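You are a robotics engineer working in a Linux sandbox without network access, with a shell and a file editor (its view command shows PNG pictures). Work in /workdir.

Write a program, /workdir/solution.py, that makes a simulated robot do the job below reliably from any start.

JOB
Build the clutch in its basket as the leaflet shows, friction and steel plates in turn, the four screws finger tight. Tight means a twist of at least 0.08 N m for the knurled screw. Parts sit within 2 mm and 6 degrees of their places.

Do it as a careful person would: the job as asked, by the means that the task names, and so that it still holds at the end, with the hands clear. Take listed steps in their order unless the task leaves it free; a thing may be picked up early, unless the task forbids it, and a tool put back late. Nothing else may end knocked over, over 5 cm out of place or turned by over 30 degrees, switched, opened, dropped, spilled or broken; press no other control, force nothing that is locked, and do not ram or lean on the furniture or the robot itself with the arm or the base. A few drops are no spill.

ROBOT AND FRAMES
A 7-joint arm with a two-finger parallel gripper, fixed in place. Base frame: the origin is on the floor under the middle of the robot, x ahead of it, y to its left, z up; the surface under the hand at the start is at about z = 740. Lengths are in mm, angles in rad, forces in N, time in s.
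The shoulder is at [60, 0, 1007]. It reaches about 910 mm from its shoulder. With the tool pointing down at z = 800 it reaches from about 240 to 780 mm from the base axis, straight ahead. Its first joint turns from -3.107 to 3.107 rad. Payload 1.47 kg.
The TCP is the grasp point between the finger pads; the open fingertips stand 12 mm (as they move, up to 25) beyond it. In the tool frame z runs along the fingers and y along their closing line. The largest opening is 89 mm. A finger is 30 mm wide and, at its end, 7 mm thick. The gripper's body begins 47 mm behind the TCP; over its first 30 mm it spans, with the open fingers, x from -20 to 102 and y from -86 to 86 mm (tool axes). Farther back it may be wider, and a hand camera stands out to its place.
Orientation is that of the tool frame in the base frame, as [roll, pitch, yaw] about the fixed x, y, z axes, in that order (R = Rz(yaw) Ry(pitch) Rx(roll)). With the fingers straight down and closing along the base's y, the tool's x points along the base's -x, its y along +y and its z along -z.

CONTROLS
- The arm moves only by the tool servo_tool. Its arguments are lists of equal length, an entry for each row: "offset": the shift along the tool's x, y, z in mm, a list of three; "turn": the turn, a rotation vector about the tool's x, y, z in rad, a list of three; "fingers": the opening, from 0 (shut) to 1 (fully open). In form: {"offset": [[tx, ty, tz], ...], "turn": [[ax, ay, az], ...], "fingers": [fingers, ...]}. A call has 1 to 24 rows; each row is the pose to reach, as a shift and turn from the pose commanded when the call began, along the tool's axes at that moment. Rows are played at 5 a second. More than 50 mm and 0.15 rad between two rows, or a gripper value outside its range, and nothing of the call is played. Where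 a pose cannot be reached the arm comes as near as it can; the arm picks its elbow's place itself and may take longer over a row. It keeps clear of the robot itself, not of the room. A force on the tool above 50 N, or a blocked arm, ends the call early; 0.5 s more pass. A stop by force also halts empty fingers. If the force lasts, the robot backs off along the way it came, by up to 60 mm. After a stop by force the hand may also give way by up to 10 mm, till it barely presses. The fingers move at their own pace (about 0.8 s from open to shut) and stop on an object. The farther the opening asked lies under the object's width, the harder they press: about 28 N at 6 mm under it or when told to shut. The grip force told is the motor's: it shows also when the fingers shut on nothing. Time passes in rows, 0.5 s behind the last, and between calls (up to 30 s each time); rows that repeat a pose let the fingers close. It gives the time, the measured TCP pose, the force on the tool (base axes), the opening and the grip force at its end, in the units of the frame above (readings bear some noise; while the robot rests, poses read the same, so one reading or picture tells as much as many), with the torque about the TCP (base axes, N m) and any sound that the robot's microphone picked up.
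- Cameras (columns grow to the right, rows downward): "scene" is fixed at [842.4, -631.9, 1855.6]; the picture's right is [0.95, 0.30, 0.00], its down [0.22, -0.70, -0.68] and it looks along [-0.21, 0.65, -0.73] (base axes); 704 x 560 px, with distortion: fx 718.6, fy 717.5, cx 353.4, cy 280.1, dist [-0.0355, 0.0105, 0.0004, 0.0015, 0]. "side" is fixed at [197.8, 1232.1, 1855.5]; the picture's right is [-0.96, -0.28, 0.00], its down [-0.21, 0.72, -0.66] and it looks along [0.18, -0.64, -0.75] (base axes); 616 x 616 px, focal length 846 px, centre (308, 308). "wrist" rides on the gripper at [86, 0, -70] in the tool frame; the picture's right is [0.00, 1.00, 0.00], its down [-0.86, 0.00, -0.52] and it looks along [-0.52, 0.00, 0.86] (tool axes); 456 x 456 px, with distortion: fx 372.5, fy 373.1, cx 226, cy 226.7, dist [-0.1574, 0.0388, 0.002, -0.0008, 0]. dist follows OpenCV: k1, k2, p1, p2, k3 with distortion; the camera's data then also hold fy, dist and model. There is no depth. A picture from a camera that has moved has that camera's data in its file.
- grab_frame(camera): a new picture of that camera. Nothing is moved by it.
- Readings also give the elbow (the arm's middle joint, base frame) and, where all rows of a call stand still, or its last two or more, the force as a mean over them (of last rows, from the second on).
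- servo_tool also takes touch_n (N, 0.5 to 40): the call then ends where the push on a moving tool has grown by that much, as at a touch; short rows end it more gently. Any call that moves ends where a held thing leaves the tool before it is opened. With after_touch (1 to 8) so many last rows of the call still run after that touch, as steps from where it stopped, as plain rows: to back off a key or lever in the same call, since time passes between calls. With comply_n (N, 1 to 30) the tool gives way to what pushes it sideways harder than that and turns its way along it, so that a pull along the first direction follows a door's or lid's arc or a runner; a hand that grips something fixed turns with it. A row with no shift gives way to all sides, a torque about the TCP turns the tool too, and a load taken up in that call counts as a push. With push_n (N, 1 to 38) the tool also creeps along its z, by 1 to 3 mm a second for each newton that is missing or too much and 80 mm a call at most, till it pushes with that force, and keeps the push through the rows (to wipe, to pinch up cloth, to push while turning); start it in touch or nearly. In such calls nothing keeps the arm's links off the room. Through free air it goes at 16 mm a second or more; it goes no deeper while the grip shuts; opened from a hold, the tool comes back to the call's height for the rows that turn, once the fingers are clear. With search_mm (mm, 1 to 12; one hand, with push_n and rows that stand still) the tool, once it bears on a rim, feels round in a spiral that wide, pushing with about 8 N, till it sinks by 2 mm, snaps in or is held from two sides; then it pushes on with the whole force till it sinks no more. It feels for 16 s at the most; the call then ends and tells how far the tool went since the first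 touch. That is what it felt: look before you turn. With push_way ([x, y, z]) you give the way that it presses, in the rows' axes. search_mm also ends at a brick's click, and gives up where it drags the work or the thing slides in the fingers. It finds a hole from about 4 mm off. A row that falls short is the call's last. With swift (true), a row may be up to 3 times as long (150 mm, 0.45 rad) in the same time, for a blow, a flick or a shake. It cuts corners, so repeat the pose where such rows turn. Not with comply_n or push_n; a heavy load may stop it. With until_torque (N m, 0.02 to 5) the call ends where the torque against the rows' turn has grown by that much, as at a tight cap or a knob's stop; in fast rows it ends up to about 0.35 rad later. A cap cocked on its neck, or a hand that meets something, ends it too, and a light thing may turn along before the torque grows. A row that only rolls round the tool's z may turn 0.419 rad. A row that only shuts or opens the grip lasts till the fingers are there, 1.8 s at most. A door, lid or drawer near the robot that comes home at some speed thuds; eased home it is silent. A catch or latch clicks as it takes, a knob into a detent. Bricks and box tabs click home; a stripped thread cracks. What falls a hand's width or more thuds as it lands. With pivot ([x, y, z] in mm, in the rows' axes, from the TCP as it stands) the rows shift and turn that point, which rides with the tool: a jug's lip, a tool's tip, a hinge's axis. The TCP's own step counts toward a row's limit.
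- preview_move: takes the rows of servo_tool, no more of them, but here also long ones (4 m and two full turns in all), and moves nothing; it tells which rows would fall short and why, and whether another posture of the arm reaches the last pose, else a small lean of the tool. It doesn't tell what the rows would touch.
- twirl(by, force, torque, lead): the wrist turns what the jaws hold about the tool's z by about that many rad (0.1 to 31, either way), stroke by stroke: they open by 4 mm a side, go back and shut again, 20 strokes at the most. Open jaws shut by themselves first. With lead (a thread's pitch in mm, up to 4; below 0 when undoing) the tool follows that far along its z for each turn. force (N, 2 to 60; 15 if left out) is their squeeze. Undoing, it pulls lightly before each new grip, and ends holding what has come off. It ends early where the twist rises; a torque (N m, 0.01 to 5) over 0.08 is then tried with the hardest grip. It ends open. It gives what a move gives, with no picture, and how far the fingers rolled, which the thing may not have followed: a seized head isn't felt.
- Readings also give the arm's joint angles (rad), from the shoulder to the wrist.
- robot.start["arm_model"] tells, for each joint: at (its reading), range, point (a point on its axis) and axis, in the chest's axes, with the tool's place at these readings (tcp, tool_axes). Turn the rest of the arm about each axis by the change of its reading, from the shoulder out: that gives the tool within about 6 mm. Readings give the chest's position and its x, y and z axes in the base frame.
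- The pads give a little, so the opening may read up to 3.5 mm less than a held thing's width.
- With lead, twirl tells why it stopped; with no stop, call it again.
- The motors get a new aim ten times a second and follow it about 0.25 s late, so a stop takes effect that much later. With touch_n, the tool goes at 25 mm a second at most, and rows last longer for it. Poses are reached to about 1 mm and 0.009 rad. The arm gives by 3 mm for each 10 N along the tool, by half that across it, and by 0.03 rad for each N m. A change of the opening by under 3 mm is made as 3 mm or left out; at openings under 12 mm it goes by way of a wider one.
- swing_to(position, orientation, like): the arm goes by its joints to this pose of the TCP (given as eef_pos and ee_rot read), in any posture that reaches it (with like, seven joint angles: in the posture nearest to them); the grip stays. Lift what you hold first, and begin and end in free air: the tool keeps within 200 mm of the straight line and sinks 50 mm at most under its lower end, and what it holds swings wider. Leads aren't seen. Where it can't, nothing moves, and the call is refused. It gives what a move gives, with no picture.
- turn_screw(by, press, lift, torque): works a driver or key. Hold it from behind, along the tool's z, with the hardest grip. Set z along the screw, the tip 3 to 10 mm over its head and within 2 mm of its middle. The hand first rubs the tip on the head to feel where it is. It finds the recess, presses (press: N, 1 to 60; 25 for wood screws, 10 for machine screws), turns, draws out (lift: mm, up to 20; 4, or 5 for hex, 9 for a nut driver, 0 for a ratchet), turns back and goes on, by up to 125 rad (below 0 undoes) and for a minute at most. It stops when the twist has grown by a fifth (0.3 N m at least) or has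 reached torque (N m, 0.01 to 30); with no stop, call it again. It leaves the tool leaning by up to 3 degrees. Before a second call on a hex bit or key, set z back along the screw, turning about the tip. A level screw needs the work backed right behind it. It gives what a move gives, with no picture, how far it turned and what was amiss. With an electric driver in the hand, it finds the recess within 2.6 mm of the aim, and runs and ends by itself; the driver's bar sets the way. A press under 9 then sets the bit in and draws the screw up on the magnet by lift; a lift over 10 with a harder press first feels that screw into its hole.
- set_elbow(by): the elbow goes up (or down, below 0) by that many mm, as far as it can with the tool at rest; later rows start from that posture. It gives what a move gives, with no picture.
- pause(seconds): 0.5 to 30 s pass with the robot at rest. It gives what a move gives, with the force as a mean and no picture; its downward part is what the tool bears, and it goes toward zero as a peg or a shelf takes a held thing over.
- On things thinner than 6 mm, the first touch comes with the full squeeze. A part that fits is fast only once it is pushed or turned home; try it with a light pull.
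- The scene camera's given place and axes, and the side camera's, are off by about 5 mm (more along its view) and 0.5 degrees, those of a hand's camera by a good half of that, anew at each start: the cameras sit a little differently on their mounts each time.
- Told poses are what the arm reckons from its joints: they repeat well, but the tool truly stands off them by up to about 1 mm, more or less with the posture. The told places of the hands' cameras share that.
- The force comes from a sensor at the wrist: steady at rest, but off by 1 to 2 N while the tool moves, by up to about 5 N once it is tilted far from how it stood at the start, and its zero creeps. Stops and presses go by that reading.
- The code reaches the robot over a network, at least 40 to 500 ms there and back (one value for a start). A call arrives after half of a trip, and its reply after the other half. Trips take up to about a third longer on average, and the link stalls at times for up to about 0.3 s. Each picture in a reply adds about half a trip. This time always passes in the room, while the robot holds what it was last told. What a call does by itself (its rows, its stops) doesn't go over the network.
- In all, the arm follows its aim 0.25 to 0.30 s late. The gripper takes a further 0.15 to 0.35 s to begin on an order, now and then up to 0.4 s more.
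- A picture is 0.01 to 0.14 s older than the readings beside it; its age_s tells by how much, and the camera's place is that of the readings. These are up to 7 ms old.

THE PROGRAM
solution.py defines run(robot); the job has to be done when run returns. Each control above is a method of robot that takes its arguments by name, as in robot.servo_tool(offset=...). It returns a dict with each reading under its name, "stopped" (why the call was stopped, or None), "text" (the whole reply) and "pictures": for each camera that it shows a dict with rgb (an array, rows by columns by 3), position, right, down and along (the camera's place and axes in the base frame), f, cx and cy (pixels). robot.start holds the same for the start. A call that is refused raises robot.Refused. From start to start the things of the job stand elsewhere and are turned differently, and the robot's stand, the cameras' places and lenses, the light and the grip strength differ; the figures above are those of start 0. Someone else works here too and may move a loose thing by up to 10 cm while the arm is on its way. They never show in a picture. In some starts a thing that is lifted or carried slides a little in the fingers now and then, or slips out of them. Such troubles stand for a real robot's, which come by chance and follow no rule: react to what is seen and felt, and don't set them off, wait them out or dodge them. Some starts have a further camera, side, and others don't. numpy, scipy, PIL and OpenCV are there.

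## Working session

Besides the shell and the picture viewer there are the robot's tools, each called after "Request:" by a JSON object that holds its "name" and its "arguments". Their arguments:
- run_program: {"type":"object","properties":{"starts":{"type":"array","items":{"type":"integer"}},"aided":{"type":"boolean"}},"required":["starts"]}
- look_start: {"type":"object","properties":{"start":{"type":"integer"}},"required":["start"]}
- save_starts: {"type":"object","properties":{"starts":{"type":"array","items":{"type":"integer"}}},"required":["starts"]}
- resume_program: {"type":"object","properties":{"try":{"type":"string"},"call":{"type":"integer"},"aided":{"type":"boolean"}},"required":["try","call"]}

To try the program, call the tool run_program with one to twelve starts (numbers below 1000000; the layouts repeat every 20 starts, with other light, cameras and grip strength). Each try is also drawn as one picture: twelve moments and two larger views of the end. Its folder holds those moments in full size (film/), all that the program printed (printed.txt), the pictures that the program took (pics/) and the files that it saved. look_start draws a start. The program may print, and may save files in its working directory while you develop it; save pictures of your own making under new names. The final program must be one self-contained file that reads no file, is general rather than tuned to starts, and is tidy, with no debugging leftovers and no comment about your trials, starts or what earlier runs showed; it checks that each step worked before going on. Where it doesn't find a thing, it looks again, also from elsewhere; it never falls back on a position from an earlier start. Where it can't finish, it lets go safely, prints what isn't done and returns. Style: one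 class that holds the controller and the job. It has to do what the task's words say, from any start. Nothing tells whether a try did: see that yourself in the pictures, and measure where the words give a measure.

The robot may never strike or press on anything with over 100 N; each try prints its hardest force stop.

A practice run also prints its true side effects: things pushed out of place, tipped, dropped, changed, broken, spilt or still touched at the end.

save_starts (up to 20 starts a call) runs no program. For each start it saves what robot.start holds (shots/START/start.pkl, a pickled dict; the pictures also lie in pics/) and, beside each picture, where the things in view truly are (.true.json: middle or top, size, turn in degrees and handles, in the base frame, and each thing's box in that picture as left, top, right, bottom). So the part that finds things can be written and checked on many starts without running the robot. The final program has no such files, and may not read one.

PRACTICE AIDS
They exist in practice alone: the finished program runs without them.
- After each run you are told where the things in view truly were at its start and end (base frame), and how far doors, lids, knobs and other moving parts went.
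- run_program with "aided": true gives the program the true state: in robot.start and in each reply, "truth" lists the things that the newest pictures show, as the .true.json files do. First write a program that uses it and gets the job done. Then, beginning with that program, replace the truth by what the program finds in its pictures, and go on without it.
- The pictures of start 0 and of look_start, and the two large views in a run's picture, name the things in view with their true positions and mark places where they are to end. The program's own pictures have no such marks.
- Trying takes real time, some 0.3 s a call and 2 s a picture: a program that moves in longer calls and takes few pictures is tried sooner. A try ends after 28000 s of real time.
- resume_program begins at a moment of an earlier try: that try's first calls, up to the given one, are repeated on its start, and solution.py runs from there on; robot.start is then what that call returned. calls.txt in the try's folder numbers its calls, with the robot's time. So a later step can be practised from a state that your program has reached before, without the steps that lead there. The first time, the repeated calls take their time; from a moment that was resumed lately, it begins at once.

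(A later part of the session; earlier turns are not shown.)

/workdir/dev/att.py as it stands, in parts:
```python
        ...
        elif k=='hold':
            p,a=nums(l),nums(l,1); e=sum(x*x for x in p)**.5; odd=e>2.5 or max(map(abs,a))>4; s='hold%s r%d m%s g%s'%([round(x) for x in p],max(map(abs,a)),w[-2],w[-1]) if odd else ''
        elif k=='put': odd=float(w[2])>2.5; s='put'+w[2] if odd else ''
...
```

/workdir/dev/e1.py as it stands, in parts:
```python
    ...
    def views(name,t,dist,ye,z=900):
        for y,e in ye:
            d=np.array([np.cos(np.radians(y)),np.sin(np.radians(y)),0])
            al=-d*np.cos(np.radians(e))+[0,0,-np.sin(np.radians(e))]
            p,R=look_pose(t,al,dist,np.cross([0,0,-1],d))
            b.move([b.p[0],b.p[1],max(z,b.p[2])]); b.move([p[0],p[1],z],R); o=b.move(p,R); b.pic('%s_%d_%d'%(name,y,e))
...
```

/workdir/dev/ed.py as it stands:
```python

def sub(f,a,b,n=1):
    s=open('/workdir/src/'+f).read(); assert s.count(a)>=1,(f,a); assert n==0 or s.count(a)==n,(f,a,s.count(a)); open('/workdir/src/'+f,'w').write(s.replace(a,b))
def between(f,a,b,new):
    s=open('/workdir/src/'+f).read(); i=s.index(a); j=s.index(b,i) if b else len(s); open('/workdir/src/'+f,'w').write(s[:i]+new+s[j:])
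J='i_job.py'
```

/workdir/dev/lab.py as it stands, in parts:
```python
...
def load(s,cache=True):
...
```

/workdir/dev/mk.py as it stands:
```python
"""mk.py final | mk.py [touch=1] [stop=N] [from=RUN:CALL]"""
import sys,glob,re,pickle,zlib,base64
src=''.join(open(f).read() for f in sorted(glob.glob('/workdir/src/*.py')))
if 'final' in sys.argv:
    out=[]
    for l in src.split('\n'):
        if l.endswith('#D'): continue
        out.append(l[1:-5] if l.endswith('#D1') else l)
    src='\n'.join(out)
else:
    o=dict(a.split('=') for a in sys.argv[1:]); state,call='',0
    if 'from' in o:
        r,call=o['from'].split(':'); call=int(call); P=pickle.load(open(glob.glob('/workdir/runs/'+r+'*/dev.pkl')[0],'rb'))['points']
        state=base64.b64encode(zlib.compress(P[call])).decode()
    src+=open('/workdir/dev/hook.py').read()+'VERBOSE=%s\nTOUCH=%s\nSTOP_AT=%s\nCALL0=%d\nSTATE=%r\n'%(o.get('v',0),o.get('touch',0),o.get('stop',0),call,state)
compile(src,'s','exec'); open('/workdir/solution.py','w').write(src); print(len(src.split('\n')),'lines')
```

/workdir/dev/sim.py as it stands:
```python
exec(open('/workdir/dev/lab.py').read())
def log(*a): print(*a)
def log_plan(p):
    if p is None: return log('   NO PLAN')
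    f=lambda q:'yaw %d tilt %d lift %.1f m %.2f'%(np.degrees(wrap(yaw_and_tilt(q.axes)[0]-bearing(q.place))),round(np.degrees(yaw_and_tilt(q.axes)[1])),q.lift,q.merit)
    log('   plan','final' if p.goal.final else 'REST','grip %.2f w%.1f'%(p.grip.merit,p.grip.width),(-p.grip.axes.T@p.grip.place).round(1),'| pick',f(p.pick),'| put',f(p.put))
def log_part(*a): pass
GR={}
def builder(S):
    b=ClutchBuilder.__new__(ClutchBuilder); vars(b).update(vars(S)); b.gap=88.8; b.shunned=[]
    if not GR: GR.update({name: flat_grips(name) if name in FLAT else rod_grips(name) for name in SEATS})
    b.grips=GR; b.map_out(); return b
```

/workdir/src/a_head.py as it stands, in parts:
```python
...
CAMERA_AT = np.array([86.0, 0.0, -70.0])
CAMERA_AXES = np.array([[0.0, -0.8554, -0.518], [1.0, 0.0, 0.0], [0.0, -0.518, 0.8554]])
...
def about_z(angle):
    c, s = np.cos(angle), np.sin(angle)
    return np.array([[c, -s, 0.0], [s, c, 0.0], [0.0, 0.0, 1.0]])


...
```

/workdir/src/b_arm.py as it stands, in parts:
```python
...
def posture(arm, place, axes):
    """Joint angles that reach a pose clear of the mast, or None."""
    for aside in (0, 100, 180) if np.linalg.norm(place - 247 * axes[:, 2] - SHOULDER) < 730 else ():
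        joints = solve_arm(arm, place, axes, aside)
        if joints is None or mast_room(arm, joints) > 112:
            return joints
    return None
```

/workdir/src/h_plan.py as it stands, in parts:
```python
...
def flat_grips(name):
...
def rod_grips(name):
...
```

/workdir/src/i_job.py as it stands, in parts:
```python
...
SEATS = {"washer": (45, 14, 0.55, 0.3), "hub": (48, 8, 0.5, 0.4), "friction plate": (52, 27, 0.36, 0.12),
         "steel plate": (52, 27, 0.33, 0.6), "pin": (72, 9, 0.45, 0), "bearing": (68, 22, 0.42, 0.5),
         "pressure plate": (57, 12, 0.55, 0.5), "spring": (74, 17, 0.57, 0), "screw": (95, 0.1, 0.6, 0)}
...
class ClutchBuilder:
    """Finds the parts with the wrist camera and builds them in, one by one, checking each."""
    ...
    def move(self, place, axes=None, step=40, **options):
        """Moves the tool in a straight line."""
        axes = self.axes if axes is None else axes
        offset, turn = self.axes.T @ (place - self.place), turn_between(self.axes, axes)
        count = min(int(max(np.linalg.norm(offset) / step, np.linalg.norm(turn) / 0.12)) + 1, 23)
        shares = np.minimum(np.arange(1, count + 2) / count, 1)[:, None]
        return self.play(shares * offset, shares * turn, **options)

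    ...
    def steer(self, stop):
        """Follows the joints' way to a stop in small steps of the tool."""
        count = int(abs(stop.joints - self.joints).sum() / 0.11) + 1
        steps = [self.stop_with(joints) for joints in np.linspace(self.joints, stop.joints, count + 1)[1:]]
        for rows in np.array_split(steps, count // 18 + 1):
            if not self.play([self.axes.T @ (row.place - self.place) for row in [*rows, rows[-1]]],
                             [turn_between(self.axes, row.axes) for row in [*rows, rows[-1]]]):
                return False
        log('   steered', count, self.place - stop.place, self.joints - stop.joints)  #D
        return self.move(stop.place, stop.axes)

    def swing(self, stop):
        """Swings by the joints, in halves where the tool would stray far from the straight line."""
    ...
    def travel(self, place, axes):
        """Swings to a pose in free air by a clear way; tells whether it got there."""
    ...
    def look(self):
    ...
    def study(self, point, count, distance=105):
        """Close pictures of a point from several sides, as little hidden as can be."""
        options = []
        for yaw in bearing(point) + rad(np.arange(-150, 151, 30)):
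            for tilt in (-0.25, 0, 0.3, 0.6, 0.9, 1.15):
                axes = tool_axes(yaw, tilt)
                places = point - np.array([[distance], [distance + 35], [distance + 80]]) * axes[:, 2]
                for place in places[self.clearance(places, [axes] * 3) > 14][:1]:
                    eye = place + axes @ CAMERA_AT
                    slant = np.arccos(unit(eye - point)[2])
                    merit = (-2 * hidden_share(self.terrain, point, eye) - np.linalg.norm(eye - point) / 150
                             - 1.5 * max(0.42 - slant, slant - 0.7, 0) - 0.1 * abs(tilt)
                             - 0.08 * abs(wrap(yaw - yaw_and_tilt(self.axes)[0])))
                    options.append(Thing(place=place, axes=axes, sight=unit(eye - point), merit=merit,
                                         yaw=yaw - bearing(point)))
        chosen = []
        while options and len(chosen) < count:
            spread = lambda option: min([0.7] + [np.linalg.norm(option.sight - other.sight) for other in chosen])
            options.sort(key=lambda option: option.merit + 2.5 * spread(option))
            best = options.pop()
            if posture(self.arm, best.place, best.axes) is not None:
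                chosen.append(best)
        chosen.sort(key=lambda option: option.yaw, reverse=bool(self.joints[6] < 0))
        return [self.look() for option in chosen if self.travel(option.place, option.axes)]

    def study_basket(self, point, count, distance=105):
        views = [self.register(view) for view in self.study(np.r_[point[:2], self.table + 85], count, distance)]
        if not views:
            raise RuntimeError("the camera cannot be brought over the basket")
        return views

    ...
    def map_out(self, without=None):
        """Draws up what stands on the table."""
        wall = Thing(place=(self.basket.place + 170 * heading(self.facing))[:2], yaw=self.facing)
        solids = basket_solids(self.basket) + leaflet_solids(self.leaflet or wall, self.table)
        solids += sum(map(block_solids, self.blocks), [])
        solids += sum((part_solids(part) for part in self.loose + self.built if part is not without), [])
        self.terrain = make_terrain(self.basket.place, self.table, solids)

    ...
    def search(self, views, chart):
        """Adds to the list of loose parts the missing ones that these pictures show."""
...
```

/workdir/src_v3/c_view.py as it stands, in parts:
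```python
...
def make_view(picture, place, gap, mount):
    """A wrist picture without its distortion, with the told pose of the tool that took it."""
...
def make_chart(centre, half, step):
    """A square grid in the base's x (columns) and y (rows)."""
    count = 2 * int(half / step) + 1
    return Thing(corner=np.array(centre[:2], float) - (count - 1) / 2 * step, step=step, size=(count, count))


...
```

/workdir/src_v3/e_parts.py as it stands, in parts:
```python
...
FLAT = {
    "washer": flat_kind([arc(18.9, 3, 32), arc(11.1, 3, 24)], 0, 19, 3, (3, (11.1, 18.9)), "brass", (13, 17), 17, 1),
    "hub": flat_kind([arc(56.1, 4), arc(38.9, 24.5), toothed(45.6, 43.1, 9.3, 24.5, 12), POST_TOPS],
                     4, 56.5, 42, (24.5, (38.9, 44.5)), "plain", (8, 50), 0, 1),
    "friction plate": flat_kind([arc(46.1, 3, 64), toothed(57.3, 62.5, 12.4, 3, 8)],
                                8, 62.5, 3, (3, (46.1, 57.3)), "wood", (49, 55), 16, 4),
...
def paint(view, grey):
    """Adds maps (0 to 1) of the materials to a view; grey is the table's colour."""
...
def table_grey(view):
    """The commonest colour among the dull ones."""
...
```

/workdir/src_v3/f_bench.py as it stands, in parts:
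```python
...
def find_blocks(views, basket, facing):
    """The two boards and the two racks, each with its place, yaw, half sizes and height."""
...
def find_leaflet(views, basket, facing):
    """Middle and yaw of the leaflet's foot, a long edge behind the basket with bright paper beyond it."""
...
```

```bash
cd /workdir; cat > /tmp/e.py <<'E'
exec(open('dev/ed.py').read())
between(J,'''        chosen = []
        while options''','    def study_basket','''        chosen, views = [], []
        while options and len(chosen) < count + 3:
            spread = lambda option: min([0.7] + [np.linalg.norm(option.sight - other.sight) for other in chosen])
            options.sort(key=lambda option: option.merit + 2.5 * spread(option))
            best = options.pop()
            if posture(self.arm, best.place, best.axes) is not None:
                chosen.append(best)
        chosen[:count] = sorted(chosen[:count], key=lambda option: option.yaw, reverse=bool(self.joints[6] < 0))
        for option in chosen:
            if len(views) < count and self.travel(option.place, option.axes):
                views.append(self.look())
        return views

''')
sub(J,'''        return self.move(stop.place, stop.axes)

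    def swing''','''        return self.move(stop.place, stop.axes) and np.linalg.norm(self.place - stop.place) < 5

    def swing''')
s=open('dev/att.py').read()
s=s.replace("odd=e>2.5 or max(map(abs,a))>4;","odd=e>(4 if t[1] in('fricti','steel') else 2.5) or max(map(abs,a))>4;")
open('dev/att.py','w').write(s)
E
python3 /tmp/e.py; python3 dev/mk.py
```

```text
1959 lines
```

Request:
{"name": "run_program", "arguments": {"starts": [52,53,54,41,42,45,55,56,57,58,59]}}

```text
start 52: the program ran to its end; ended at 2347 s after 1424 calls; force stops 0; side effects: none; picture: runs/035_start52/film.png
truly, at the start (base frame, mm): thrust washer middle [432.0, 458.0, 758.0], turned -45.0 degrees; clutch hub middle [384.0, 239.0, 761.0], turned 47.0 degrees; friction plate middle [97.0, 539.0, 757.0], turned -27.0 degrees; steel plate middle [574.0, 54.0, 757.0], turned -48.0 degrees; friction plate middle [191.0, 428.0, 757.0], turned -23.0 degrees; steel plate middle [673.0, -54.0, 757.0], turned -41.0 degrees; friction plate middle [216.0, 640.0, 757.0], turned -19.0 degrees; steel plate middle [788.0, 52.0, 757.0], turned -34.0 degrees; friction plate middle [310.0, 529.0, 757.0], turned -15.0 degrees; push pin middle [848.0, 255.0, 763.0], turned 44.0 degrees; thrust bearing middle [649.0, 328.0, 769.0], turned -44.0 degrees; pressure plate middle [690.0, 159.0, 761.0], turned -43.0 degrees; clutch spring middle [273.0, 298.0, 763.0], turned -45.0 degrees; clutch spring middle [348.0, 325.0, 755.0], turned -69.0 degrees; clutch spring middle [469.0, 440.0, 756.0], turned 45.0 degrees; clutch spring middle [368.0, 370.0, 763.0], turned 82.0 degrees
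truly, at the end (base frame, mm): thrust washer middle [516.0, 360.0, 786.0], turned -146.0 degrees; clutch hub middle [516.0, 361.0, 809.0], turned 46.0 degrees; friction plate middle [516.0, 361.0, 794.0], turned -135.0 degrees; steel plate middle [516.0, 361.0, 801.0], turned 46.0 degrees; friction plate middle [516.0, 361.0, 798.0], turned -90.0 degrees; steel plate middle [516.0, 361.0, 796.0], turned 46.0 degrees; friction plate middle [516.0, 361.0, 803.0], turned -90.0 degrees; steel plate middle [516.0, 361.0, 806.0], turned 46.0 degrees; friction plate middle [516.0, 361.0, 808.0], turned -90.0 degrees; push pin middle [516.0, 361.0, 812.0], turned 28.0 degrees; thrust bearing middle [516.0, 360.0, 810.0], turned -27.0 degrees; pressure plate middle [516.0, 361.0, 812.0], turned -43.0 degrees; clutch spring middle [517.0, 334.0, 814.0], turned -23.0 degrees; clutch spring middle [543.0, 362.0, 814.0], turned -113.0 degrees; clutch spring middle [489.0, 360.0, 814.0], turned -130.0 degrees; clutch spring middle [515.0, 388.0, 814.0], turned 125.0 degrees
The clutch is built and its four screws are tight.
calls 1423 clock 2346.7 real 3761 built 20 surveys 1

start 53: the program ran to its end; ended at 2652 s after 1516 calls; force stops 0; side effects: none; picture: runs/035_start53/film.png
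truly, at the start (base frame, mm): thrust washer middle [132.0, 579.0, 758.0], turned 0.0 degrees; clutch hub middle [274.0, 406.0, 761.0], turned -24.0 degrees; friction plate middle [-137.0, 397.0, 757.0], turned 18.0 degrees; steel plate middle [510.0, 423.0, 757.0], turned 4.0 degrees; friction plate middle [8.0, 386.0, 757.0], turned 22.0 degrees; steel plate middle [656.0, 432.0, 757.0], turned 11.0 degrees; friction plate middle [-125.0, 553.0, 757.0], turned 26.0 degrees; steel plate middle [646.0, 588.0, 757.0], turned 18.0 degrees; friction plate middle [21.0, 541.0, 757.0], turned 30.0 degrees; push pin middle [455.0, 309.0, 763.0], turned -32.0 degrees; thrust bearing middle [388.0, 610.0, 769.0], turned 0.0 degrees; pressure plate middle [501.0, 579.0, 761.0], turned 9.0 degrees; clutch spring middle [351.0, 524.0, 757.0], turned -165.0 degrees; clutch spring middle [169.0, 685.0, 755.0], turned -31.0 degrees; clutch spring middle [165.0, 324.0, 755.0], turned -15.0 degrees; clutch spring middle [295.0, 300.0, 755.0], turned 120.0 degrees
truly, at the end (base frame, mm): thrust washer middle [261.0, 570.0, 786.0], turned 71.0 degrees; clutch hub middle [260.0, 570.0, 809.0], turned 1.0 degrees; friction plate middle [260.0, 570.0, 794.0], turned -90.0 degrees; steel plate middle [260.0, 570.0, 801.0], turned 91.0 degrees; friction plate middle [260.0, 570.0, 798.0], turned -90.0 degrees; steel plate middle [260.0, 570.0, 796.0], turned 91.0 degrees; friction plate middle [260.0, 570.0, 808.0], turned -90.0 degrees; friction plate middle [260.0, 570.0, 803.0], turned -45.0 degrees; push pin middle [260.0, 570.0, 812.0], turned -31.0 degrees; thrust bearing middle [260.0, 570.0, 810.0], turned -57.0 degrees; pressure plate middle [260.0, 570.0, 812.0], turned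 92.0 degrees; clutch spring middle [242.0, 550.0, 814.0], turned -91.0 degrees; clutch spring middle [279.0, 589.0, 814.0], turned -56.0 degrees; clutch spring middle [240.0, 588.0, 814.0], turned 47.0 degrees; clutch spring middle [279.0, 551.0, 814.0], turned -145.0 degrees; knurled screw middle [241.0, 550.0, 829.0], turned -89.0 degrees
The clutch is built and its four screws are tight.
calls 1512 clock 2652.3 real 3939 built 20 surveys 2

start 54: the program ran to its end; ended at 2902 s after 1532 calls; force stops 0; side effects: none; picture: runs/035_start54/film.png
truly, at the start (base frame, mm): thrust washer middle [538.0, 351.0, 758.0], turned -45.0 degrees; clutch hub middle [498.0, 130.0, 761.0], turned -35.0 degrees; friction plate middle [192.0, 426.0, 757.0], turned -23.0 degrees; steel plate middle [699.0, -22.0, 757.0], turned -45.0 degrees; friction plate middle [294.0, 321.0, 757.0], turned -19.0 degrees; steel plate middle [802.0, -125.0, 757.0], turned -38.0 degrees; friction plate middle [304.0, 534.0, 757.0], turned -15.0 degrees; steel plate middle [912.0, -14.0, 757.0], turned -31.0 degrees; friction plate middle [406.0, 429.0, 757.0], turned -11.0 degrees; push pin middle [757.0, 277.0, 763.0], turned -37.0 degrees; thrust bearing middle [733.0, 171.0, 769.0], turned -47.0 degrees; pressure plate middle [808.0, 88.0, 761.0], turned -40.0 degrees; clutch spring middle [385.0, 113.0, 755.0], turned 153.0 degrees; clutch spring middle [423.0, 182.0, 749.0], turned -135.0 degrees; clutch spring middle [491.0, 233.0, 748.0], turned -132.0 degrees; clutch spring middle [544.0, 296.0, 755.0], turned 68.0 degrees
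truly, at the end (base frame, mm): thrust washer middle [622.0, 254.0, 786.0], turned 29.0 degrees; clutch hub middle [622.0, 255.0, 809.0], turned -44.0 degrees; friction plate middle [622.0, 255.0, 794.0], turned -134.0 degrees; steel plate middle [622.0, 254.0, 801.0], turned 46.0 degrees; friction plate middle [622.0, 255.0, 798.0], turned -134.0 degrees; steel plate middle [622.0, 255.0, 796.0], turned 46.0 degrees; friction plate middle [622.0, 255.0, 803.0], turned -134.0 degrees; friction plate middle [622.0, 255.0, 808.0], turned -89.0 degrees; push pin middle [622.0, 254.0, 812.0], turned -44.0 degrees; pressure plate middle [622.0, 254.0, 812.0], turned -44.0 degrees; clutch spring middle [595.0, 254.0, 814.0], turned 141.0 degrees; clutch spring middle [621.0, 281.0, 814.0], turned -52.0 degrees; clutch spring middle [649.0, 255.0, 814.0], turned 146.0 degrees; clutch spring middle [622.0, 228.0, 814.0], turned -169.0 degrees; knurled screw middle [649.0, 255.0, 829.0], turned -15.0 degrees; knurled screw middle [595.0, 254.0, 829.0], turned -166.0 degrees
The clutch is built and its four screws are tight.
calls 1531 clock 2901.8 real 4156 built 20 surveys 2

start 41: the program did not end by itself; ended at 80 s after 58 calls; force stops 0; side effects: none; picture: runs/035_start41/film.png
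truly, at the start (base frame, mm): thrust washer middle [467.0, 351.0, 758.0], turned -45.0 degrees; clutch hub middle [428.0, 120.0, 761.0], turned -54.0 degrees; friction plate middle [147.0, 394.0, 757.0], turned -22.0 degrees; steel plate middle [604.0, -19.0, 757.0], turned -45.0 degrees; friction plate middle [250.0, 290.0, 757.0], turned -18.0 degrees; steel plate middle [707.0, -121.0, 757.0], turned -38.0 degrees; friction plate middle [257.0, 504.0, 757.0], turned -14.0 degrees; steel plate middle [817.0, -10.0, 757.0], turned -31.0 degrees; friction plate middle [361.0, 401.0, 757.0], turned -10.0 degrees; push pin middle [554.0, -113.0, 763.0], turned -59.0 degrees; thrust bearing middle [662.0, 188.0, 769.0], turned -46.0 degrees; pressure plate middle [713.0, 92.0, 761.0], turned -40.0 degrees; clutch spring middle [412.0, 243.0, 755.0], turned 151.0 degrees; clutch spring middle [345.0, 168.0, 749.0], turned 39.0 degrees; clutch spring middle [564.0, 175.0, 765.0], turned -99.0 degrees; clutch spring middle [650.0, 366.0, 755.0], turned 142.0 degrees
truly, at the end (base frame, mm): thrust washer middle [467.0, 351.0, 758.0], turned -45.0 degrees; clutch hub middle [428.0, 120.0, 761.0], turned -54.0 degrees; friction plate middle [147.0, 394.0, 757.0], turned -22.0 degrees; steel plate middle [604.0, -19.0, 757.0], turned -45.0 degrees; friction plate middle [250.0, 290.0, 757.0], turned -18.0 degrees; steel plate middle [707.0, -121.0, 757.0], turned -38.0 degrees; friction plate middle [257.0, 504.0, 757.0], turned -14.0 degrees; steel plate middle [817.0, -10.0, 757.0], turned -31.0 degrees; friction plate middle [361.0, 401.0, 757.0], turned -10.0 degrees; push pin middle [554.0, -113.0, 763.0], turned -59.0 degrees; thrust bearing middle [662.0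, 188.0, 769.0], turned -46.0 degrees; pressure plate middle [713.0, 92.0, 761.0], turned -40.0 degrees; clutch spring middle [412.0, 243.0, 755.0], turned 151.0 degrees; clutch spring middle [345.0, 168.0, 749.0], turned 39.0 degrees; clutch spring middle [564.0, 175.0, 765.0], turned -99.0 degrees; clutch spring middle [650.0, 366.0, 755.0], turned 142.0 degrees

start 42: the program ran to its end; ended at 2438 s after 1478 calls; force stops 0; side effects: none; picture: runs/035_start42/film.png
truly, at the start (base frame, mm): thrust washer middle [397.0, 422.0, 758.0], turned -45.0 degrees; clutch hub middle [366.0, 215.0, 761.0], turned -33.0 degrees; friction plate middle [73.0, 480.0, 757.0], turned -19.0 degrees; steel plate middle [533.0, 6.0, 757.0], turned -46.0 degrees; friction plate middle [182.0, 383.0, 757.0], turned -15.0 degrees; steel plate middle [635.0, -99.0, 757.0], turned -39.0 degrees; friction plate middle [176.0, 597.0, 757.0], turned -11.0 degrees; steel plate middle [746.0, 10.0, 757.0], turned -32.0 degrees; friction plate middle [285.0, 500.0, 757.0], turned -7.0 degrees; push pin middle [629.0, 322.0, 763.0], turned -41.0 degrees; thrust bearing middle [611.0, 248.0, 769.0], turned -41.0 degrees; pressure plate middle [644.0, 115.0, 761.0], turned -41.0 degrees; clutch spring middle [216.0, 211.0, 755.0], turned -159.0 degrees; clutch spring middle [332.0, 279.0, 748.0], turned 41.0 degrees; clutch spring middle [554.0, 349.0, 765.0], turned -117.0 degrees; clutch spring middle [281.0, 280.0, 763.0], turned -74.0 degrees
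truly, at the end (base frame, mm): thrust washer middle [481.0, 326.0, 786.0], turned -137.0 degrees; clutch hub middle [481.0, 325.0, 809.0], turned -44.0 degrees; friction plate middle [481.0, 325.0, 798.0], turned -134.0 degrees; steel plate middle [481.0, 326.0, 801.0], turned 46.0 degrees; friction plate middle [481.0, 325.0, 793.0], turned -89.0 degrees; steel plate middle [481.0, 326.0, 796.0], turned 46.0 degrees; friction plate middle [481.0, 325.0, 803.0], turned -89.0 degrees; steel plate middle [481.0, 326.0, 806.0], turned 46.0 degrees; friction plate middle [481.0, 325.0, 808.0], turned -89.0 degrees; push pin middle [481.0, 325.0, 812.0], turned -71.0 degrees; thrust bearing middle [481.0, 326.0, 810.0], turned -5.0 degrees; pressure plate middle [481.0, 326.0, 812.0], turned -44.0 degrees; clutch spring middle [480.0, 353.0, 814.0], turned -127.0 degrees; clutch spring middle [454.0, 325.0, 814.0], turned 175.0 degrees; clutch spring middle [481.0, 299.0, 814.0], turned 174.0 degrees; clutch spring middle [508.0, 327.0, 814.0], turned -123.0 degrees
The clutch is built and its four screws are tight.
calls 1477 clock 2437.6 real 3942 built 20 surveys 1

start 45: the program ran to its end; ended at 2742 s after 1513 calls; force stops 0; side effects: none; picture: runs/035_start45/film.png
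truly, at the start (base frame, mm): thrust washer middle [544.0, 366.0, 758.0], turned -46.0 degrees; clutch hub middle [478.0, 92.0, 761.0], turned -16.0 degrees; friction plate middle [213.0, 426.0, 757.0], turned -21.0 degrees; steel plate middle [672.0, -28.0, 757.0], turned -45.0 degrees; friction plate middle [318.0, 325.0, 757.0], turned -17.0 degrees; steel plate middle [776.0, -131.0, 757.0], turned -38.0 degrees; friction plate middle [321.0, 538.0, 757.0], turned -13.0 degrees; steel plate middle [886.0, -21.0, 757.0], turned -31.0 degrees; friction plate middle [426.0, 437.0, 757.0], turned -9.0 degrees; push pin middle [673.0, 379.0, 763.0], turned -45.0 degrees; thrust bearing middle [741.0, 192.0, 769.0], turned -45.0 degrees; pressure plate middle [783.0, 83.0, 761.0], turned -40.0 degrees; clutch spring middle [561.0, 164.0, 755.0], turned -72.0 degrees; clutch spring middle [419.0, 182.0, 748.0], turned -135.0 degrees; clutch spring middle [450.0, 213.0, 749.0], turned -129.0 degrees; clutch spring middle [703.0, 322.0, 748.0], turned 136.0 degrees
truly, at the end (base frame, mm): thrust washer middle [622.0, 254.0, 786.0], turned 23.0 degrees; clutch hub middle [622.0, 254.0, 809.0], turned -44.0 degrees; friction plate middle [622.0, 255.0, 798.0], turned -134.0 degrees; steel plate middle [622.0, 254.0, 801.0], turned 46.0 degrees; friction plate middle [622.0, 255.0, 794.0], turned -89.0 degrees; steel plate middle [622.0, 254.0, 796.0], turned 46.0 degrees; friction plate middle [622.0, 255.0, 803.0], turned -89.0 degrees; steel plate middle [622.0, 254.0, 806.0], turned 46.0 degrees; friction plate middle [622.0, 255.0, 808.0], turned -89.0 degrees; push pin middle [622.0, 254.0, 812.0], turned 180.0 degrees; thrust bearing middle [622.0, 255.0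, 810.0], turned 0.0 degrees; pressure plate middle [622.0, 254.0, 812.0], turned -43.0 degrees; clutch spring middle [595.0, 254.0, 814.0], turned -83.0 degrees; clutch spring middle [622.0, 228.0, 814.0], turned -28.0 degrees; clutch spring middle [649.0, 255.0, 814.0], turned 12.0 degrees; clutch spring middle [621.0, 281.0, 814.0], turned 37.0 degrees
The clutch is built and its four screws are tight.
calls 1508 clock 2742.4 real 4014 built 20 surveys 1

start 55: the program ran to its end; ended at 3041 s after 1584 calls; force stops 0; side effects: none; picture: runs/035_start55/film.png
truly, at the start (base frame, mm): thrust washer middle [432.0, 387.0, 758.0], turned -45.0 degrees; clutch hub middle [404.0, 157.0, 761.0], turned -40.0 degrees; friction plate middle [131.0, 443.0, 757.0], turned -23.0 degrees; steel plate middle [597.0, -4.0, 757.0], turned -44.0 degrees; friction plate middle [234.0, 340.0, 757.0], turned -19.0 degrees; steel plate middle [702.0, -106.0, 757.0], turned -37.0 degrees; friction plate middle [241.0, 554.0, 757.0], turned -15.0 degrees; steel plate middle [811.0, 6.0, 757.0], turned -30.0 degrees; friction plate middle [344.0, 450.0, 757.0], turned -11.0 degrees; push pin middle [539.0, 436.0, 763.0], turned 131.0 degrees; thrust bearing middle [651.0, 201.0, 769.0], turned -48.0 degrees; pressure plate middle [706.0, 107.0, 761.0], turned -39.0 degrees; clutch spring middle [337.0, 228.0, 755.0], turned -128.0 degrees; clutch spring middle [398.0, 251.0, 749.0], turned -81.0 degrees; clutch spring middle [535.0, 170.0, 748.0], turned 44.0 degrees; clutch spring middle [93.0, 324.0, 755.0], turned 94.0 degrees
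truly, at the end (base frame, mm): thrust washer middle [516.0, 290.0, 786.0], turned 24.0 degrees; clutch hub middle [516.0, 290.0, 809.0], turned -44.0 degrees; friction plate middle [516.0, 290.0, 794.0], turned -134.0 degrees; steel plate middle [516.0, 290.0, 801.0], turned 45.0 degrees; friction plate middle [516.0, 290.0, 798.0], turned -89.0 degrees; steel plate middle [516.0, 290.0, 796.0], turned 45.0 degrees; friction plate middle [516.0, 290.0, 803.0], turned -90.0 degrees; steel plate middle [516.0, 290.0, 806.0], turned 46.0 degrees; friction plate middle [516.0, 290.0, 808.0], turned -90.0 degrees; push pin middle [516.0, 290.0, 812.0], turned 143.0 degrees; thrust bearing middle [517.0, 289.0, 810.0], turned -33.0 degrees; pressure plate middle [516.0, 290.0, 812.0], turned -44.0 degrees; clutch spring middle [516.0, 263.0, 814.0], turned -80.0 degrees; clutch spring middle [516.0, 317.0, 814.0], turned 15.0 degrees; clutch spring middle [543.0, 290.0, 814.0], turned -124.0 degrees; clutch spring middle [489.0, 290.0, 814.0], turned 12.0 degrees
The clutch is built and its four screws are tight.
calls 1580 clock 3040.9 real 4312 built 20 surveys 1

start 56: the program ran to its end; ended at 2875 s after 1442 calls; force stops 0; side effects: none; picture: runs/035_start56/film.png
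truly, at the start (base frame, mm): thrust washer middle [467.0, 422.0, 758.0], turned -45.0 degrees; clutch hub middle [450.0, 194.0, 761.0], turned -118.0 degrees; friction plate middle [143.0, 489.0, 757.0], turned -22.0 degrees; steel plate middle [607.0, 46.0, 757.0], turned -48.0 degrees; friction plate middle [247.0, 387.0, 757.0], turned -18.0 degrees; steel plate middle [704.0, -63.0, 757.0], turned -41.0 degrees; friction plate middle [252.0, 601.0, 757.0], turned -14.0 degrees; steel plate middle [820.0, 41.0, 757.0], turned -34.0 degrees; friction plate middle [356.0, 498.0, 757.0], turned -10.0 degrees; push pin middle [781.0, 269.0, 763.0], turned 154.0 degrees; thrust bearing middle [670.0, 263.0, 769.0], turned -45.0 degrees; pressure plate middle [723.0, 150.0, 761.0], turned -43.0 degrees; clutch spring middle [348.0, 244.0, 755.0], turned 141.0 degrees; clutch spring middle [577.0, 224.0, 757.0], turned -128.0 degrees; clutch spring middle [671.0, 399.0, 755.0], turned -45.0 degrees; clutch spring middle [692.0, 315.0, 755.0], turned -165.0 degrees
truly, at the end (base frame, mm): thrust washer middle [552.0, 326.0, 786.0], turned 24.0 degrees; clutch hub middle [551.0, 325.0, 809.0], turned -134.0 degrees; friction plate middle [552.0, 325.0, 794.0], turned -134.0 degrees; steel plate middle [551.0, 325.0, 801.0], turned 46.0 degrees; friction plate middle [552.0, 325.0, 798.0], turned -89.0 degrees; steel plate middle [551.0, 325.0, 796.0], turned 46.0 degrees; friction plate middle [552.0, 325.0, 808.0], turned -89.0 degrees; steel plate middle [551.0, 325.0, 806.0], turned 46.0 degrees; friction plate middle [552.0, 325.0, 803.0], turned -89.0 degrees; push pin middle [552.0, 325.0, 812.0], turned 135.0 degrees; thrust bearing middle [551.0, 325.0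, 810.0], turned -37.0 degrees; pressure plate middle [551.0, 325.0, 812.0], turned -43.0 degrees; clutch spring middle [579.0, 326.0, 814.0], turned 100.0 degrees; clutch spring middle [524.0, 325.0, 814.0], turned -123.0 degrees; clutch spring middle [552.0, 299.0, 814.0], turned 14.0 degrees; clutch spring middle [550.0, 353.0, 814.0], turned 29.0 degrees
The clutch is built and its four screws are tight.
calls 1440 clock 2875.1 real 4269 built 20 surveys 1

start 57: the program ran to its end; ended at 2810 s after 1391 calls; force stops 0; side effects: none; picture: runs/035_start57/film.png
truly, at the start (base frame, mm): thrust washer middle [467.0, 422.0, 758.0], turned -45.0 degrees; clutch hub middle [453.0, 197.0, 761.0], turned -151.0 degrees; friction plate middle [149.0, 500.0, 757.0], turned -26.0 degrees; steel plate middle [606.0, 14.0, 757.0], turned -39.0 degrees; friction plate middle [246.0, 391.0, 757.0], turned -22.0 degrees; steel plate middle [720.0, -77.0, 757.0], turned -32.0 degrees; friction plate middle [266.0, 603.0, 757.0], turned -18.0 degrees; steel plate middle [818.0, 44.0, 757.0], turned -25.0 degrees; friction plate middle [363.0, 494.0, 757.0], turned -14.0 degrees; push pin middle [686.0, 389.0, 763.0], turned 124.0 degrees; thrust bearing middle [670.0, 263.0, 769.0], turned -45.0 degrees; pressure plate middle [704.0, 136.0, 761.0], turned -34.0 degrees; clutch spring middle [308.0, 263.0, 763.0], turned -45.0 degrees; clutch spring middle [453.0, 357.0, 753.0], turned 103.0 degrees; clutch spring middle [630.0, 428.0, 755.0], turned 22.0 degrees; clutch spring middle [359.0, 242.0, 755.0], turned 147.0 degrees
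truly, at the end (base frame, mm): thrust washer middle [552.0, 325.0, 786.0], turned -144.0 degrees; clutch hub middle [551.0, 326.0, 809.0], turned -134.0 degrees; friction plate middle [552.0, 325.0, 794.0], turned -135.0 degrees; steel plate middle [551.0, 325.0, 801.0], turned 46.0 degrees; friction plate middle [552.0, 325.0, 798.0], turned -135.0 degrees; steel plate middle [551.0, 325.0, 796.0], turned 46.0 degrees; friction plate middle [552.0, 325.0, 808.0], turned -135.0 degrees; steel plate middle [551.0, 325.0, 806.0], turned 46.0 degrees; friction plate middle [552.0, 325.0, 803.0], turned -90.0 degrees; push pin middle [552.0, 325.0, 812.0], turned -7.0 degrees; thrust bearing middle [552.0, 325.0, 810.0], turned -65.0 degrees; pressure plate middle [551.0, 326.0, 812.0], turned -44.0 degrees; clutch spring middle [525.0, 325.0, 814.0], turned -92.0 degrees; clutch spring middle [552.0, 299.0, 814.0], turned 126.0 degrees; clutch spring middle [551.0, 352.0, 814.0], turned 80.0 degrees; clutch spring middle [578.0, 326.0, 814.0], turned 119.0 degrees
The clutch is built and its four screws are tight.
calls 1390 clock 2809.5 real 4200 built 20 surveys 1

start 58: the program ran to its end; ended at 2662 s after 1490 calls; force stops 0; side effects: none; picture: runs/035_start58/film.png
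truly, at the start (base frame, mm): thrust washer middle [432.0, 387.0, 758.0], turned -45.0 degrees; clutch hub middle [385.0, 168.0, 761.0], turned -44.0 degrees; friction plate middle [111.0, 434.0, 757.0], turned -18.0 degrees; steel plate middle [584.0, 11.0, 757.0], turned -44.0 degrees; friction plate middle [223.0, 340.0, 757.0], turned -14.0 degrees; steel plate middle [689.0, -90.0, 757.0], turned -37.0 degrees; friction plate middle [212.0, 554.0, 757.0], turned -10.0 degrees; steel plate middle [798.0, 22.0, 757.0], turned -30.0 degrees; friction plate middle [323.0, 460.0, 757.0], turned -6.0 degrees; push pin middle [695.0, 328.0, 763.0], turned -110.0 degrees; thrust bearing middle [623.0, 204.0, 769.0], turned -45.0 degrees; pressure plate middle [693.0, 123.0, 761.0], turned -39.0 degrees; clutch spring middle [273.0, 228.0, 763.0], turned -45.0 degrees; clutch spring middle [468.0, 370.0, 756.0], turned -112.0 degrees; clutch spring middle [337.0, 230.0, 748.0], turned 44.0 degrees; clutch spring middle [607.0, 392.0, 755.0], turned -89.0 degrees
truly, at the end (base frame, mm): thrust washer middle [516.0, 290.0, 786.0], turned 12.0 degrees; clutch hub middle [516.0, 290.0, 809.0], turned -45.0 degrees; friction plate middle [516.0, 290.0, 798.0], turned -135.0 degrees; steel plate middle [516.0, 290.0, 801.0], turned 45.0 degrees; friction plate middle [516.0, 290.0, 794.0], turned -90.0 degrees; steel plate middle [516.0, 290.0, 796.0], turned 45.0 degrees; friction plate middle [516.0, 290.0, 808.0], turned -90.0 degrees; steel plate middle [516.0, 290.0, 806.0], turned 45.0 degrees; friction plate middle [516.0, 290.0, 803.0], turned 0.0 degrees; push pin middle [516.0, 290.0, 812.0], turned 134.0 degrees; thrust bearing middle [516.0, 291.0,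 810.0], turned 4.0 degrees; pressure plate middle [516.0, 290.0, 812.0], turned -45.0 degrees; clutch spring middle [516.0, 263.0, 814.0], turned 1.0 degrees; clutch spring middle [489.0, 290.0, 814.0], turned 78.0 degrees; clutch spring middle [543.0, 290.0, 814.0], turned 146.0 degrees; clutch spring middle [516.0, 317.0, 814.0], turned -30.0 degrees
The clutch is built and its four screws are tight.
calls 1487 clock 2661.5 real 4213 built 20 surveys 1

start 59: the program ran to its end; ended at 2740 s after 1507 calls; force stops 0; side effects: none; picture: runs/035_start59/film.png
truly, at the start (base frame, mm): thrust washer middle [467.0, 422.0, 758.0], turned -45.0 degrees; clutch hub middle [422.0, 223.0, 761.0], turned 132.0 degrees; friction plate middle [135.0, 527.0, 757.0], turned -33.0 degrees; steel plate middle [669.0, 93.0, 757.0], turned -55.0 degrees; friction plate middle [219.0, 407.0, 757.0], turned -29.0 degrees; steel plate middle [753.0, -26.0, 757.0], turned -48.0 degrees; friction plate middle [263.0, 616.0, 757.0], turned -25.0 degrees; steel plate middle [881.0, 64.0, 757.0], turned -41.0 degrees; friction plate middle [346.0, 497.0, 757.0], turned -21.0 degrees; push pin middle [495.0, 171.0, 763.0], turned 115.0 degrees; thrust bearing middle [674.0, 253.0, 769.0], turned -46.0 degrees; pressure plate middle [797.0, 183.0, 761.0], turned -50.0 degrees; clutch spring middle [471.0, 134.0, 755.0], turned -72.0 degrees; clutch spring middle [574.0, 499.0, 755.0], turned 52.0 degrees; clutch spring middle [487.0, 396.0, 757.0], turned -147.0 degrees; clutch spring middle [737.0, 353.0, 755.0], turned 109.0 degrees
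truly, at the end (base frame, mm): thrust washer middle [552.0, 325.0, 786.0], turned -141.0 degrees; clutch hub middle [552.0, 326.0, 809.0], turned 136.0 degrees; friction plate middle [552.0, 325.0, 794.0], turned -135.0 degrees; steel plate middle [552.0, 325.0, 801.0], turned 46.0 degrees; friction plate middle [552.0, 325.0, 798.0], turned -135.0 degrees; steel plate middle [552.0, 325.0, 796.0], turned 46.0 degrees; friction plate middle [552.0, 325.0, 808.0], turned -90.0 degrees; steel plate middle [552.0, 325.0, 806.0], turned 46.0 degrees; friction plate middle [552.0, 325.0, 803.0], turned -90.0 degrees; push pin middle [552.0, 325.0, 812.0], turned 103.0 degrees; thrust bearing middle [552.0, 325.0, 810.0], turned -32.0 degrees; pressure plate middle [552.0, 325.0, 812.0], turned -45.0 degrees; clutch spring middle [552.0, 299.0, 814.0], turned 5.0 degrees; clutch spring middle [579.0, 326.0, 814.0], turned 118.0 degrees; clutch spring middle [524.0, 325.0, 814.0], turned 54.0 degrees; clutch spring middle [551.0, 352.0, 814.0], turned 140.0 degrees
The clutch is built and its four screws are tight.
calls 1506 clock 2739.6 real 4016 built 20 surveys 2
```

```bash
cd /workdir; ls -la runs/035_start41; cat runs/035_start41/printed.txt | tail; cat runs/035_start41/log.txt | cut -c1-200; tail -8 runs/035_start41/calls.txt
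```

```text
total 1532
drwxr-xr-x  4 agent agent    4096 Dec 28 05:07 .
drwxr-xr-x 66 agent agent    4096 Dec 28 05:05 ..
-rw-r--r--  1 agent agent    1091 Jan  1  1970 calls.txt
drwxr-xr-x  2 agent agent    4096 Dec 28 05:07 film
-rw-r--r--  1 agent agent 1441421 Jan  1  1970 film.png
-rw-r--r--  1 agent agent     117 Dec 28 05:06 log.txt
drwxr-xr-x  2 agent agent    4096 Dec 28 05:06 pics
-rw-r--r--  1 agent agent       0 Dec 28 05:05 printed.txt
-rw-r--r--  1 agent agent  101503 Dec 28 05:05 solution.py
  15 basket [551.78 254.5  739.85   0.78] [-1.69  1.5   2.6  -3.51 -6.48  3.59] 0.8
  26 touch 0.4 [-0.2, -0.3, 2.6]
51 73.3 s pause
52 73.5 s grab_frame
53 75.4 s swing_to
54 76.6 s pause
55 76.8 s grab_frame
56 78.6 s swing_to
57 79.7 s pause
58 79.9 s grab_frame
```

```bash
cd /workdir; W=260 python3 dev/att.py 035_
```

```text
## 035_start41
## 035_start42
173 washer (396 423 757 a1.0 m0.96) f g0.00 w37.8 81/0>6/0 put7.8 srch-1.3 OK0.75
254 fricti (181 383 756 a1.0 m0.85) f g0.00 w73.2 65/0>24/0 pk1.9/77.3 OK0.49
340 fricti (71 480 756 a1.0 m0.84) f g0.00 w73.2 54/0>-11/0 pk1.8/77.3 OK0.59
425 fricti (175 596 756 a1.0 m0.88) f g0.00 w73.2 53/0>15/0 pk1.9/77.3 hold[0, 0, -4] r0 m0.73 g77.3 OK0.58
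505 fricti (284 499 756 a1.0 m0.83) f g0.00 w73.2 70/0>15/0 pk1.8/77.5 hold[0, -1, -4] r0 m0.73 g77.5 OK0.67
669 spring (332 278 748 a0.0 m0.84) f g-0.15 w16.6 -91/0>100/90 LL4.2/0.86
1201 screw (374 218 747 a-0.1 m0.44) f g-0.09 w16.2 151/-3>40/90 put5.4 srch-3.2 OK0.88
1398 fasten at-0.2 ran4 at0.6 tw3F tw7T OK0.94
## 035_start45
415 steel (885 -19 756 a1.0 m0.80) f g-1.20 w73.2 -29/36>20/36 NOTSEAT[-0.1, 0.4, 1.8]/0.27/1.0 OK0.48
564 bearin (741 193 769 a1.0 m0.97) f g-0.40 w23.8 -6/24>20/24 hold[2, 0, -2] r12 m0.69 g23.6 OK0.58
695 spring (703 324 748 a0.0 m0.85) R g0.00 w16.6 20/10>-30/10 LL2.6/0.92
## 035_start52
148 washer (431 457 757 a1.0 m0.96) f g0.00 w37.8 86/0>6/0 hold[0, 0, 0] r7 m0.89 g38.1 OK0.76
269 steel (672 -53 756 a1.0 m0.88) f g0.00 w73.2 -35/0>6/0 NOTSEAT[0.2, 0.3, 0.1]/0.18/0.99 OK0.44
412 fricti (215 640 755 a1.0 m0.86) f g0.00 w73.2 57/0>24/0 pk1.8/78.0 hold[1, 0, -5] r0 m0.59 g78.0 OK0.59
## 035_start53
## 035_start54
412 fricti (293 320 756 a1.0 m0.86) f g0.00 w73.2 79/0>-6/0 hold[0, 0, -4] r0 m0.61 g78.0 OK0.59
798 spring (424 181 748 a0.0 m0.77) f g-0.15 w16.6 -67/-10>-73/80 hold[-3, 0, 1] r0 m0.73 g16.8 OK0.83
## 035_start55
145 washer (431 387 758 a1.0 m0.94) f g-0.20 w37.8 -81/12>-2/12 hold[0, 0, 1] r4 m0.83 g37.3 put3.1 srch-2.3 OK0.79
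854 screw (409 187 748 a-0.1 m0.61) f g-0.09 w16.2 148/-3>75/90 !left LOST look_about (412 187 748 a-0.1 m0.57)
1255 screw (420 120 748 a-0.1 m0.56) f g-0.09 w16.2 154/-3>45/90 !left LOST look_about (303 149 751 a-1.0 m0.75)
## 035_start56
749 spring (576 224 757 a0.7 m0.72) f g-0.12 w16.6 111/47>98/0 put25.6 srch-0.4 OK0.68
1076 screw (316 167 750 a-1.0 m0.75) R g-0.26 w4.9 -81/70>-28/-10 LL0.5/0.21
1089 screw (316 167 750 a-1.0 m0.73) R g-0.26 w4.9 89/70>-28/-10 LL0.7/0.12
1258 screw (316 167 751 a-1.0 m0.66) R g-0.26 w4.9 -81/70>-28/-10 LL0.4/0.26
1271 screw (316 167 750 a-1.0 m0.75) R g-0.26 w4.9 89/70>-28/-10 LL0.6/0.11
## 035_start57
507 pin (686 388 762 a1.0 m0.77) f g0.00 w9.6 117/-10>-18/-10 hold[1, 0, 5] r0 m0.66 g9.9 OK0.71
549 bearin (669 262 769 a1.0 m0.98) f g-0.40 w23.8 36/24>11/24 hold[-1, 0, 1] r10 m0.71 g23.7 OK0.58
632 spring (359 242 753 a1.0 m-0.05) look_about REF (398 201 754 a1.0 m0.81) (398 201 754 a1.0 m0.83) f g0.00 w16.6 0/0>-32/0 OK0.76
875 screw (444 221 747 a-0.1 m0.56) f g-0.09 w16.2 157/-3>59/90 put3.8 srch1.3 OK0.96
1040 screw (445 217 748 a-0.1 m0.54) f g-0.09 w16.2 149/-3>-36/90 hold[-3, 0, 0] r0 m0.66 g16.0 OK0.94
## 035_start58
174 washer (431 387 758 a1.0 m0.94) f g-0.20 w37.8 -85/12>-2/12 hold[0, 0, 0] r9 m0.87 g37.7 OK0.79
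407 fricti (322 459 756 a1.0 m0.85) f g0.00 w73.2 78/0>21/0 NOTSEAT[0.2, -0.1, 0.1]/0.26/0.14 NOTSEAT[-0.1, -0.1, -1.1]/0.28/0.27
638 bearin (622 203 769 a1.0 m0.98) f g-0.40 w23.8 0/24>12/24 hold[1, 0, -1] r18 m0.87 g24.1 OK0.62
## 035_start59
205 washer (467 422 758 a1.0 m0.96) f g0.00 w37.8 86/0>-3/0 hold[0, 0, 0] r7 m0.89 g38.1 OK0.77
245 hub (421 222 761 a1.0 m0.75) f g0.00 w63.6 -34/0>-33/0 hold[0, 0, 4] r1 m0.66 g63.9 OK0.75
523 fricti (262 616 757 a1.0 m0.87) f g0.00 w73.2 47/0>20/0 hold[0, 0, -4] r0 m0.78 g77.5 OK0.69
1173 screw (360 182 751 a-1.0 m0.64) R g-0.26 w4.9 76/70>-28/-10 LL0.9/0.16
1340 screw (360 182 751 a-1.0 m0.66) R g-0.26 w4.9 76/70>-28/-10 LL1.0/0.15
```

```bash
cd /workdir; free -m; cat /sys/fs/cgroup/memory.max /sys/fs/cgroup/memory.peak /sys/fs/cgroup/memory.events 2>/dev/null; ls runs/035_start41/pics | grep png; cat > /tmp/a.py <<'E'
exec(open('/workdir/dev/sim.py').read())
import resource
rss=lambda:resource.getrusage(resource.RUSAGE_SELF).ru_maxrss//1024
print('start',rss())
fs=sorted(glob.glob('/workdir/runs/035_start41/pics/*_wrist.json')); mount=np.array([-1.69,1.5,2.6,-3.51,-6.48,3.59]); vs=[]; grey=None
for f in fs[1:]:
    p=dict(json.load(open(f)),rgb=np.array(Image.open(f[:-5]+'.png').convert('RGB')))
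    l,_,r=np.linalg.svd(np.column_stack([p['right'],p['down'],p['along']])); v=make_view(p,np.array(p['position'])-l@r@CAMERA_AXES.T@CAMERA_AT,88.8,mount)
    grey=table_grey(v) if grey is None else grey; paint(v,grey); vs.append(v)
print(len(vs),'views',rss())
b=ClutchBuilder.__new__(ClutchBuilder); b.basket=Thing(place=np.array([551.78,254.5,740.2]),axes=about_z(.78)); b.facing=.78; b.table=740.2; b.leaflet=None; b.loose=[]; b.built=[]; b.blocks=[]
b.grips={name: flat_grips(name) if name in FLAT else rod_grips(name) for name in SEATS}; print('grips',rss())
b.map_out(); print('terrain',rss())
V=vs[-10:]; t=time.time()
b.blocks=find_blocks(V,b.basket.place,b.facing); print('blocks',len(b.blocks),rss(),time.time()-t)
b.leaflet=find_leaflet(V+[vs[0]],b.basket.place,b.facing); print('leaflet',b.leaflet,rss(),time.time()-t)
b.measure=lambda l:None
b.search(V,make_chart(b.basket.place,600,1.25)); print('search',rss(),time.time()-t)
E
python3 /tmp/a.py
```

```text
               total        used        free      shared  buff/cache   available
Mem:            3984         301        3754          13         105        3683
Swap:              0           0           0
000_scene.png
000_side.png
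000_wrist.png
004_wrist.png
007_wrist.png
011_wrist.png
015_wrist.png
018_wrist.png
023_wrist.png
038_wrist.png
041_wrist.png
045_wrist.png
048_wrist.png
052_wrist.png
056_wrist.png
059_wrist.png
063_wrist.png
066_wrist.png
070_wrist.png
start 101
16 views 371
grips 376
terrain 445
blocks 4 493 1.1197655200958252
leaflet namespace(place=array([595.51, 530.32]), yaw=np.float64(0.7276401224401702)) 622 3.462538957595825
  flat [('washe', 0.92), ('hub', 0.59), ('frict', 0.71), ('frict', 0.7), ('frict', 0.68), ('frict', 0.66), ('steel', 0.71), ('steel', 0.68), ('steel', 0.65), ('beari', 0.95), ('press', 0.89)] 
  lumps [('s', np.int64(652), np.int64(364), np.int64(755), 1.0), ('s', np.int64(554), np.int64(-110), np.int64(763), 0.99), ('s', np.int64(343), np.int64(168), np.int64(747), 0.99), ('s', np.int64(412), np.int64(242), np.int64(755), 0.98), ('s', np.int64(567), np.int64(173), np.int64(771), 0.79), ('s', np.int64(224), np.int64(180), np.int64(755), 0.75), ('s', np.int64(189), np.int64(207), np.int64(771), 0.73), ('s', np.int64(127), np.int64(282), np.int64(771), 0.72), ('s', np.int64(202), np.int64(171), np.int64(763), 0.59), ('b', np.int64(689), np.int64(273), np.int64(747), 0.99), ('b', np.int64(597), np.int64(338), np.int64(747), 0.97), ('b', np.int64(784), np.int64(217), np.int64(747), 0.95), ('b', np.int64(483), np.int64(173), np.int64(747), 0.78), ('b', np.int64(687), np.int64(-280), np.int64(747), 0.58), ('b', np.int64(682), np.int64(-257), np.int64(781), 0.52), ('b', np.int64(371), np.int64(38), np.int64(747), 0.51), ('b', np.int64(459), np.int64(-46), np.int64(755), 0.5), ('b', np.int64(542), np.int64(-133), np.int64(747), 0.48), ('b', np.int64(518), np.int64(-98), np.int64(771), 0.44)]
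search 622 19.461090326309204
```

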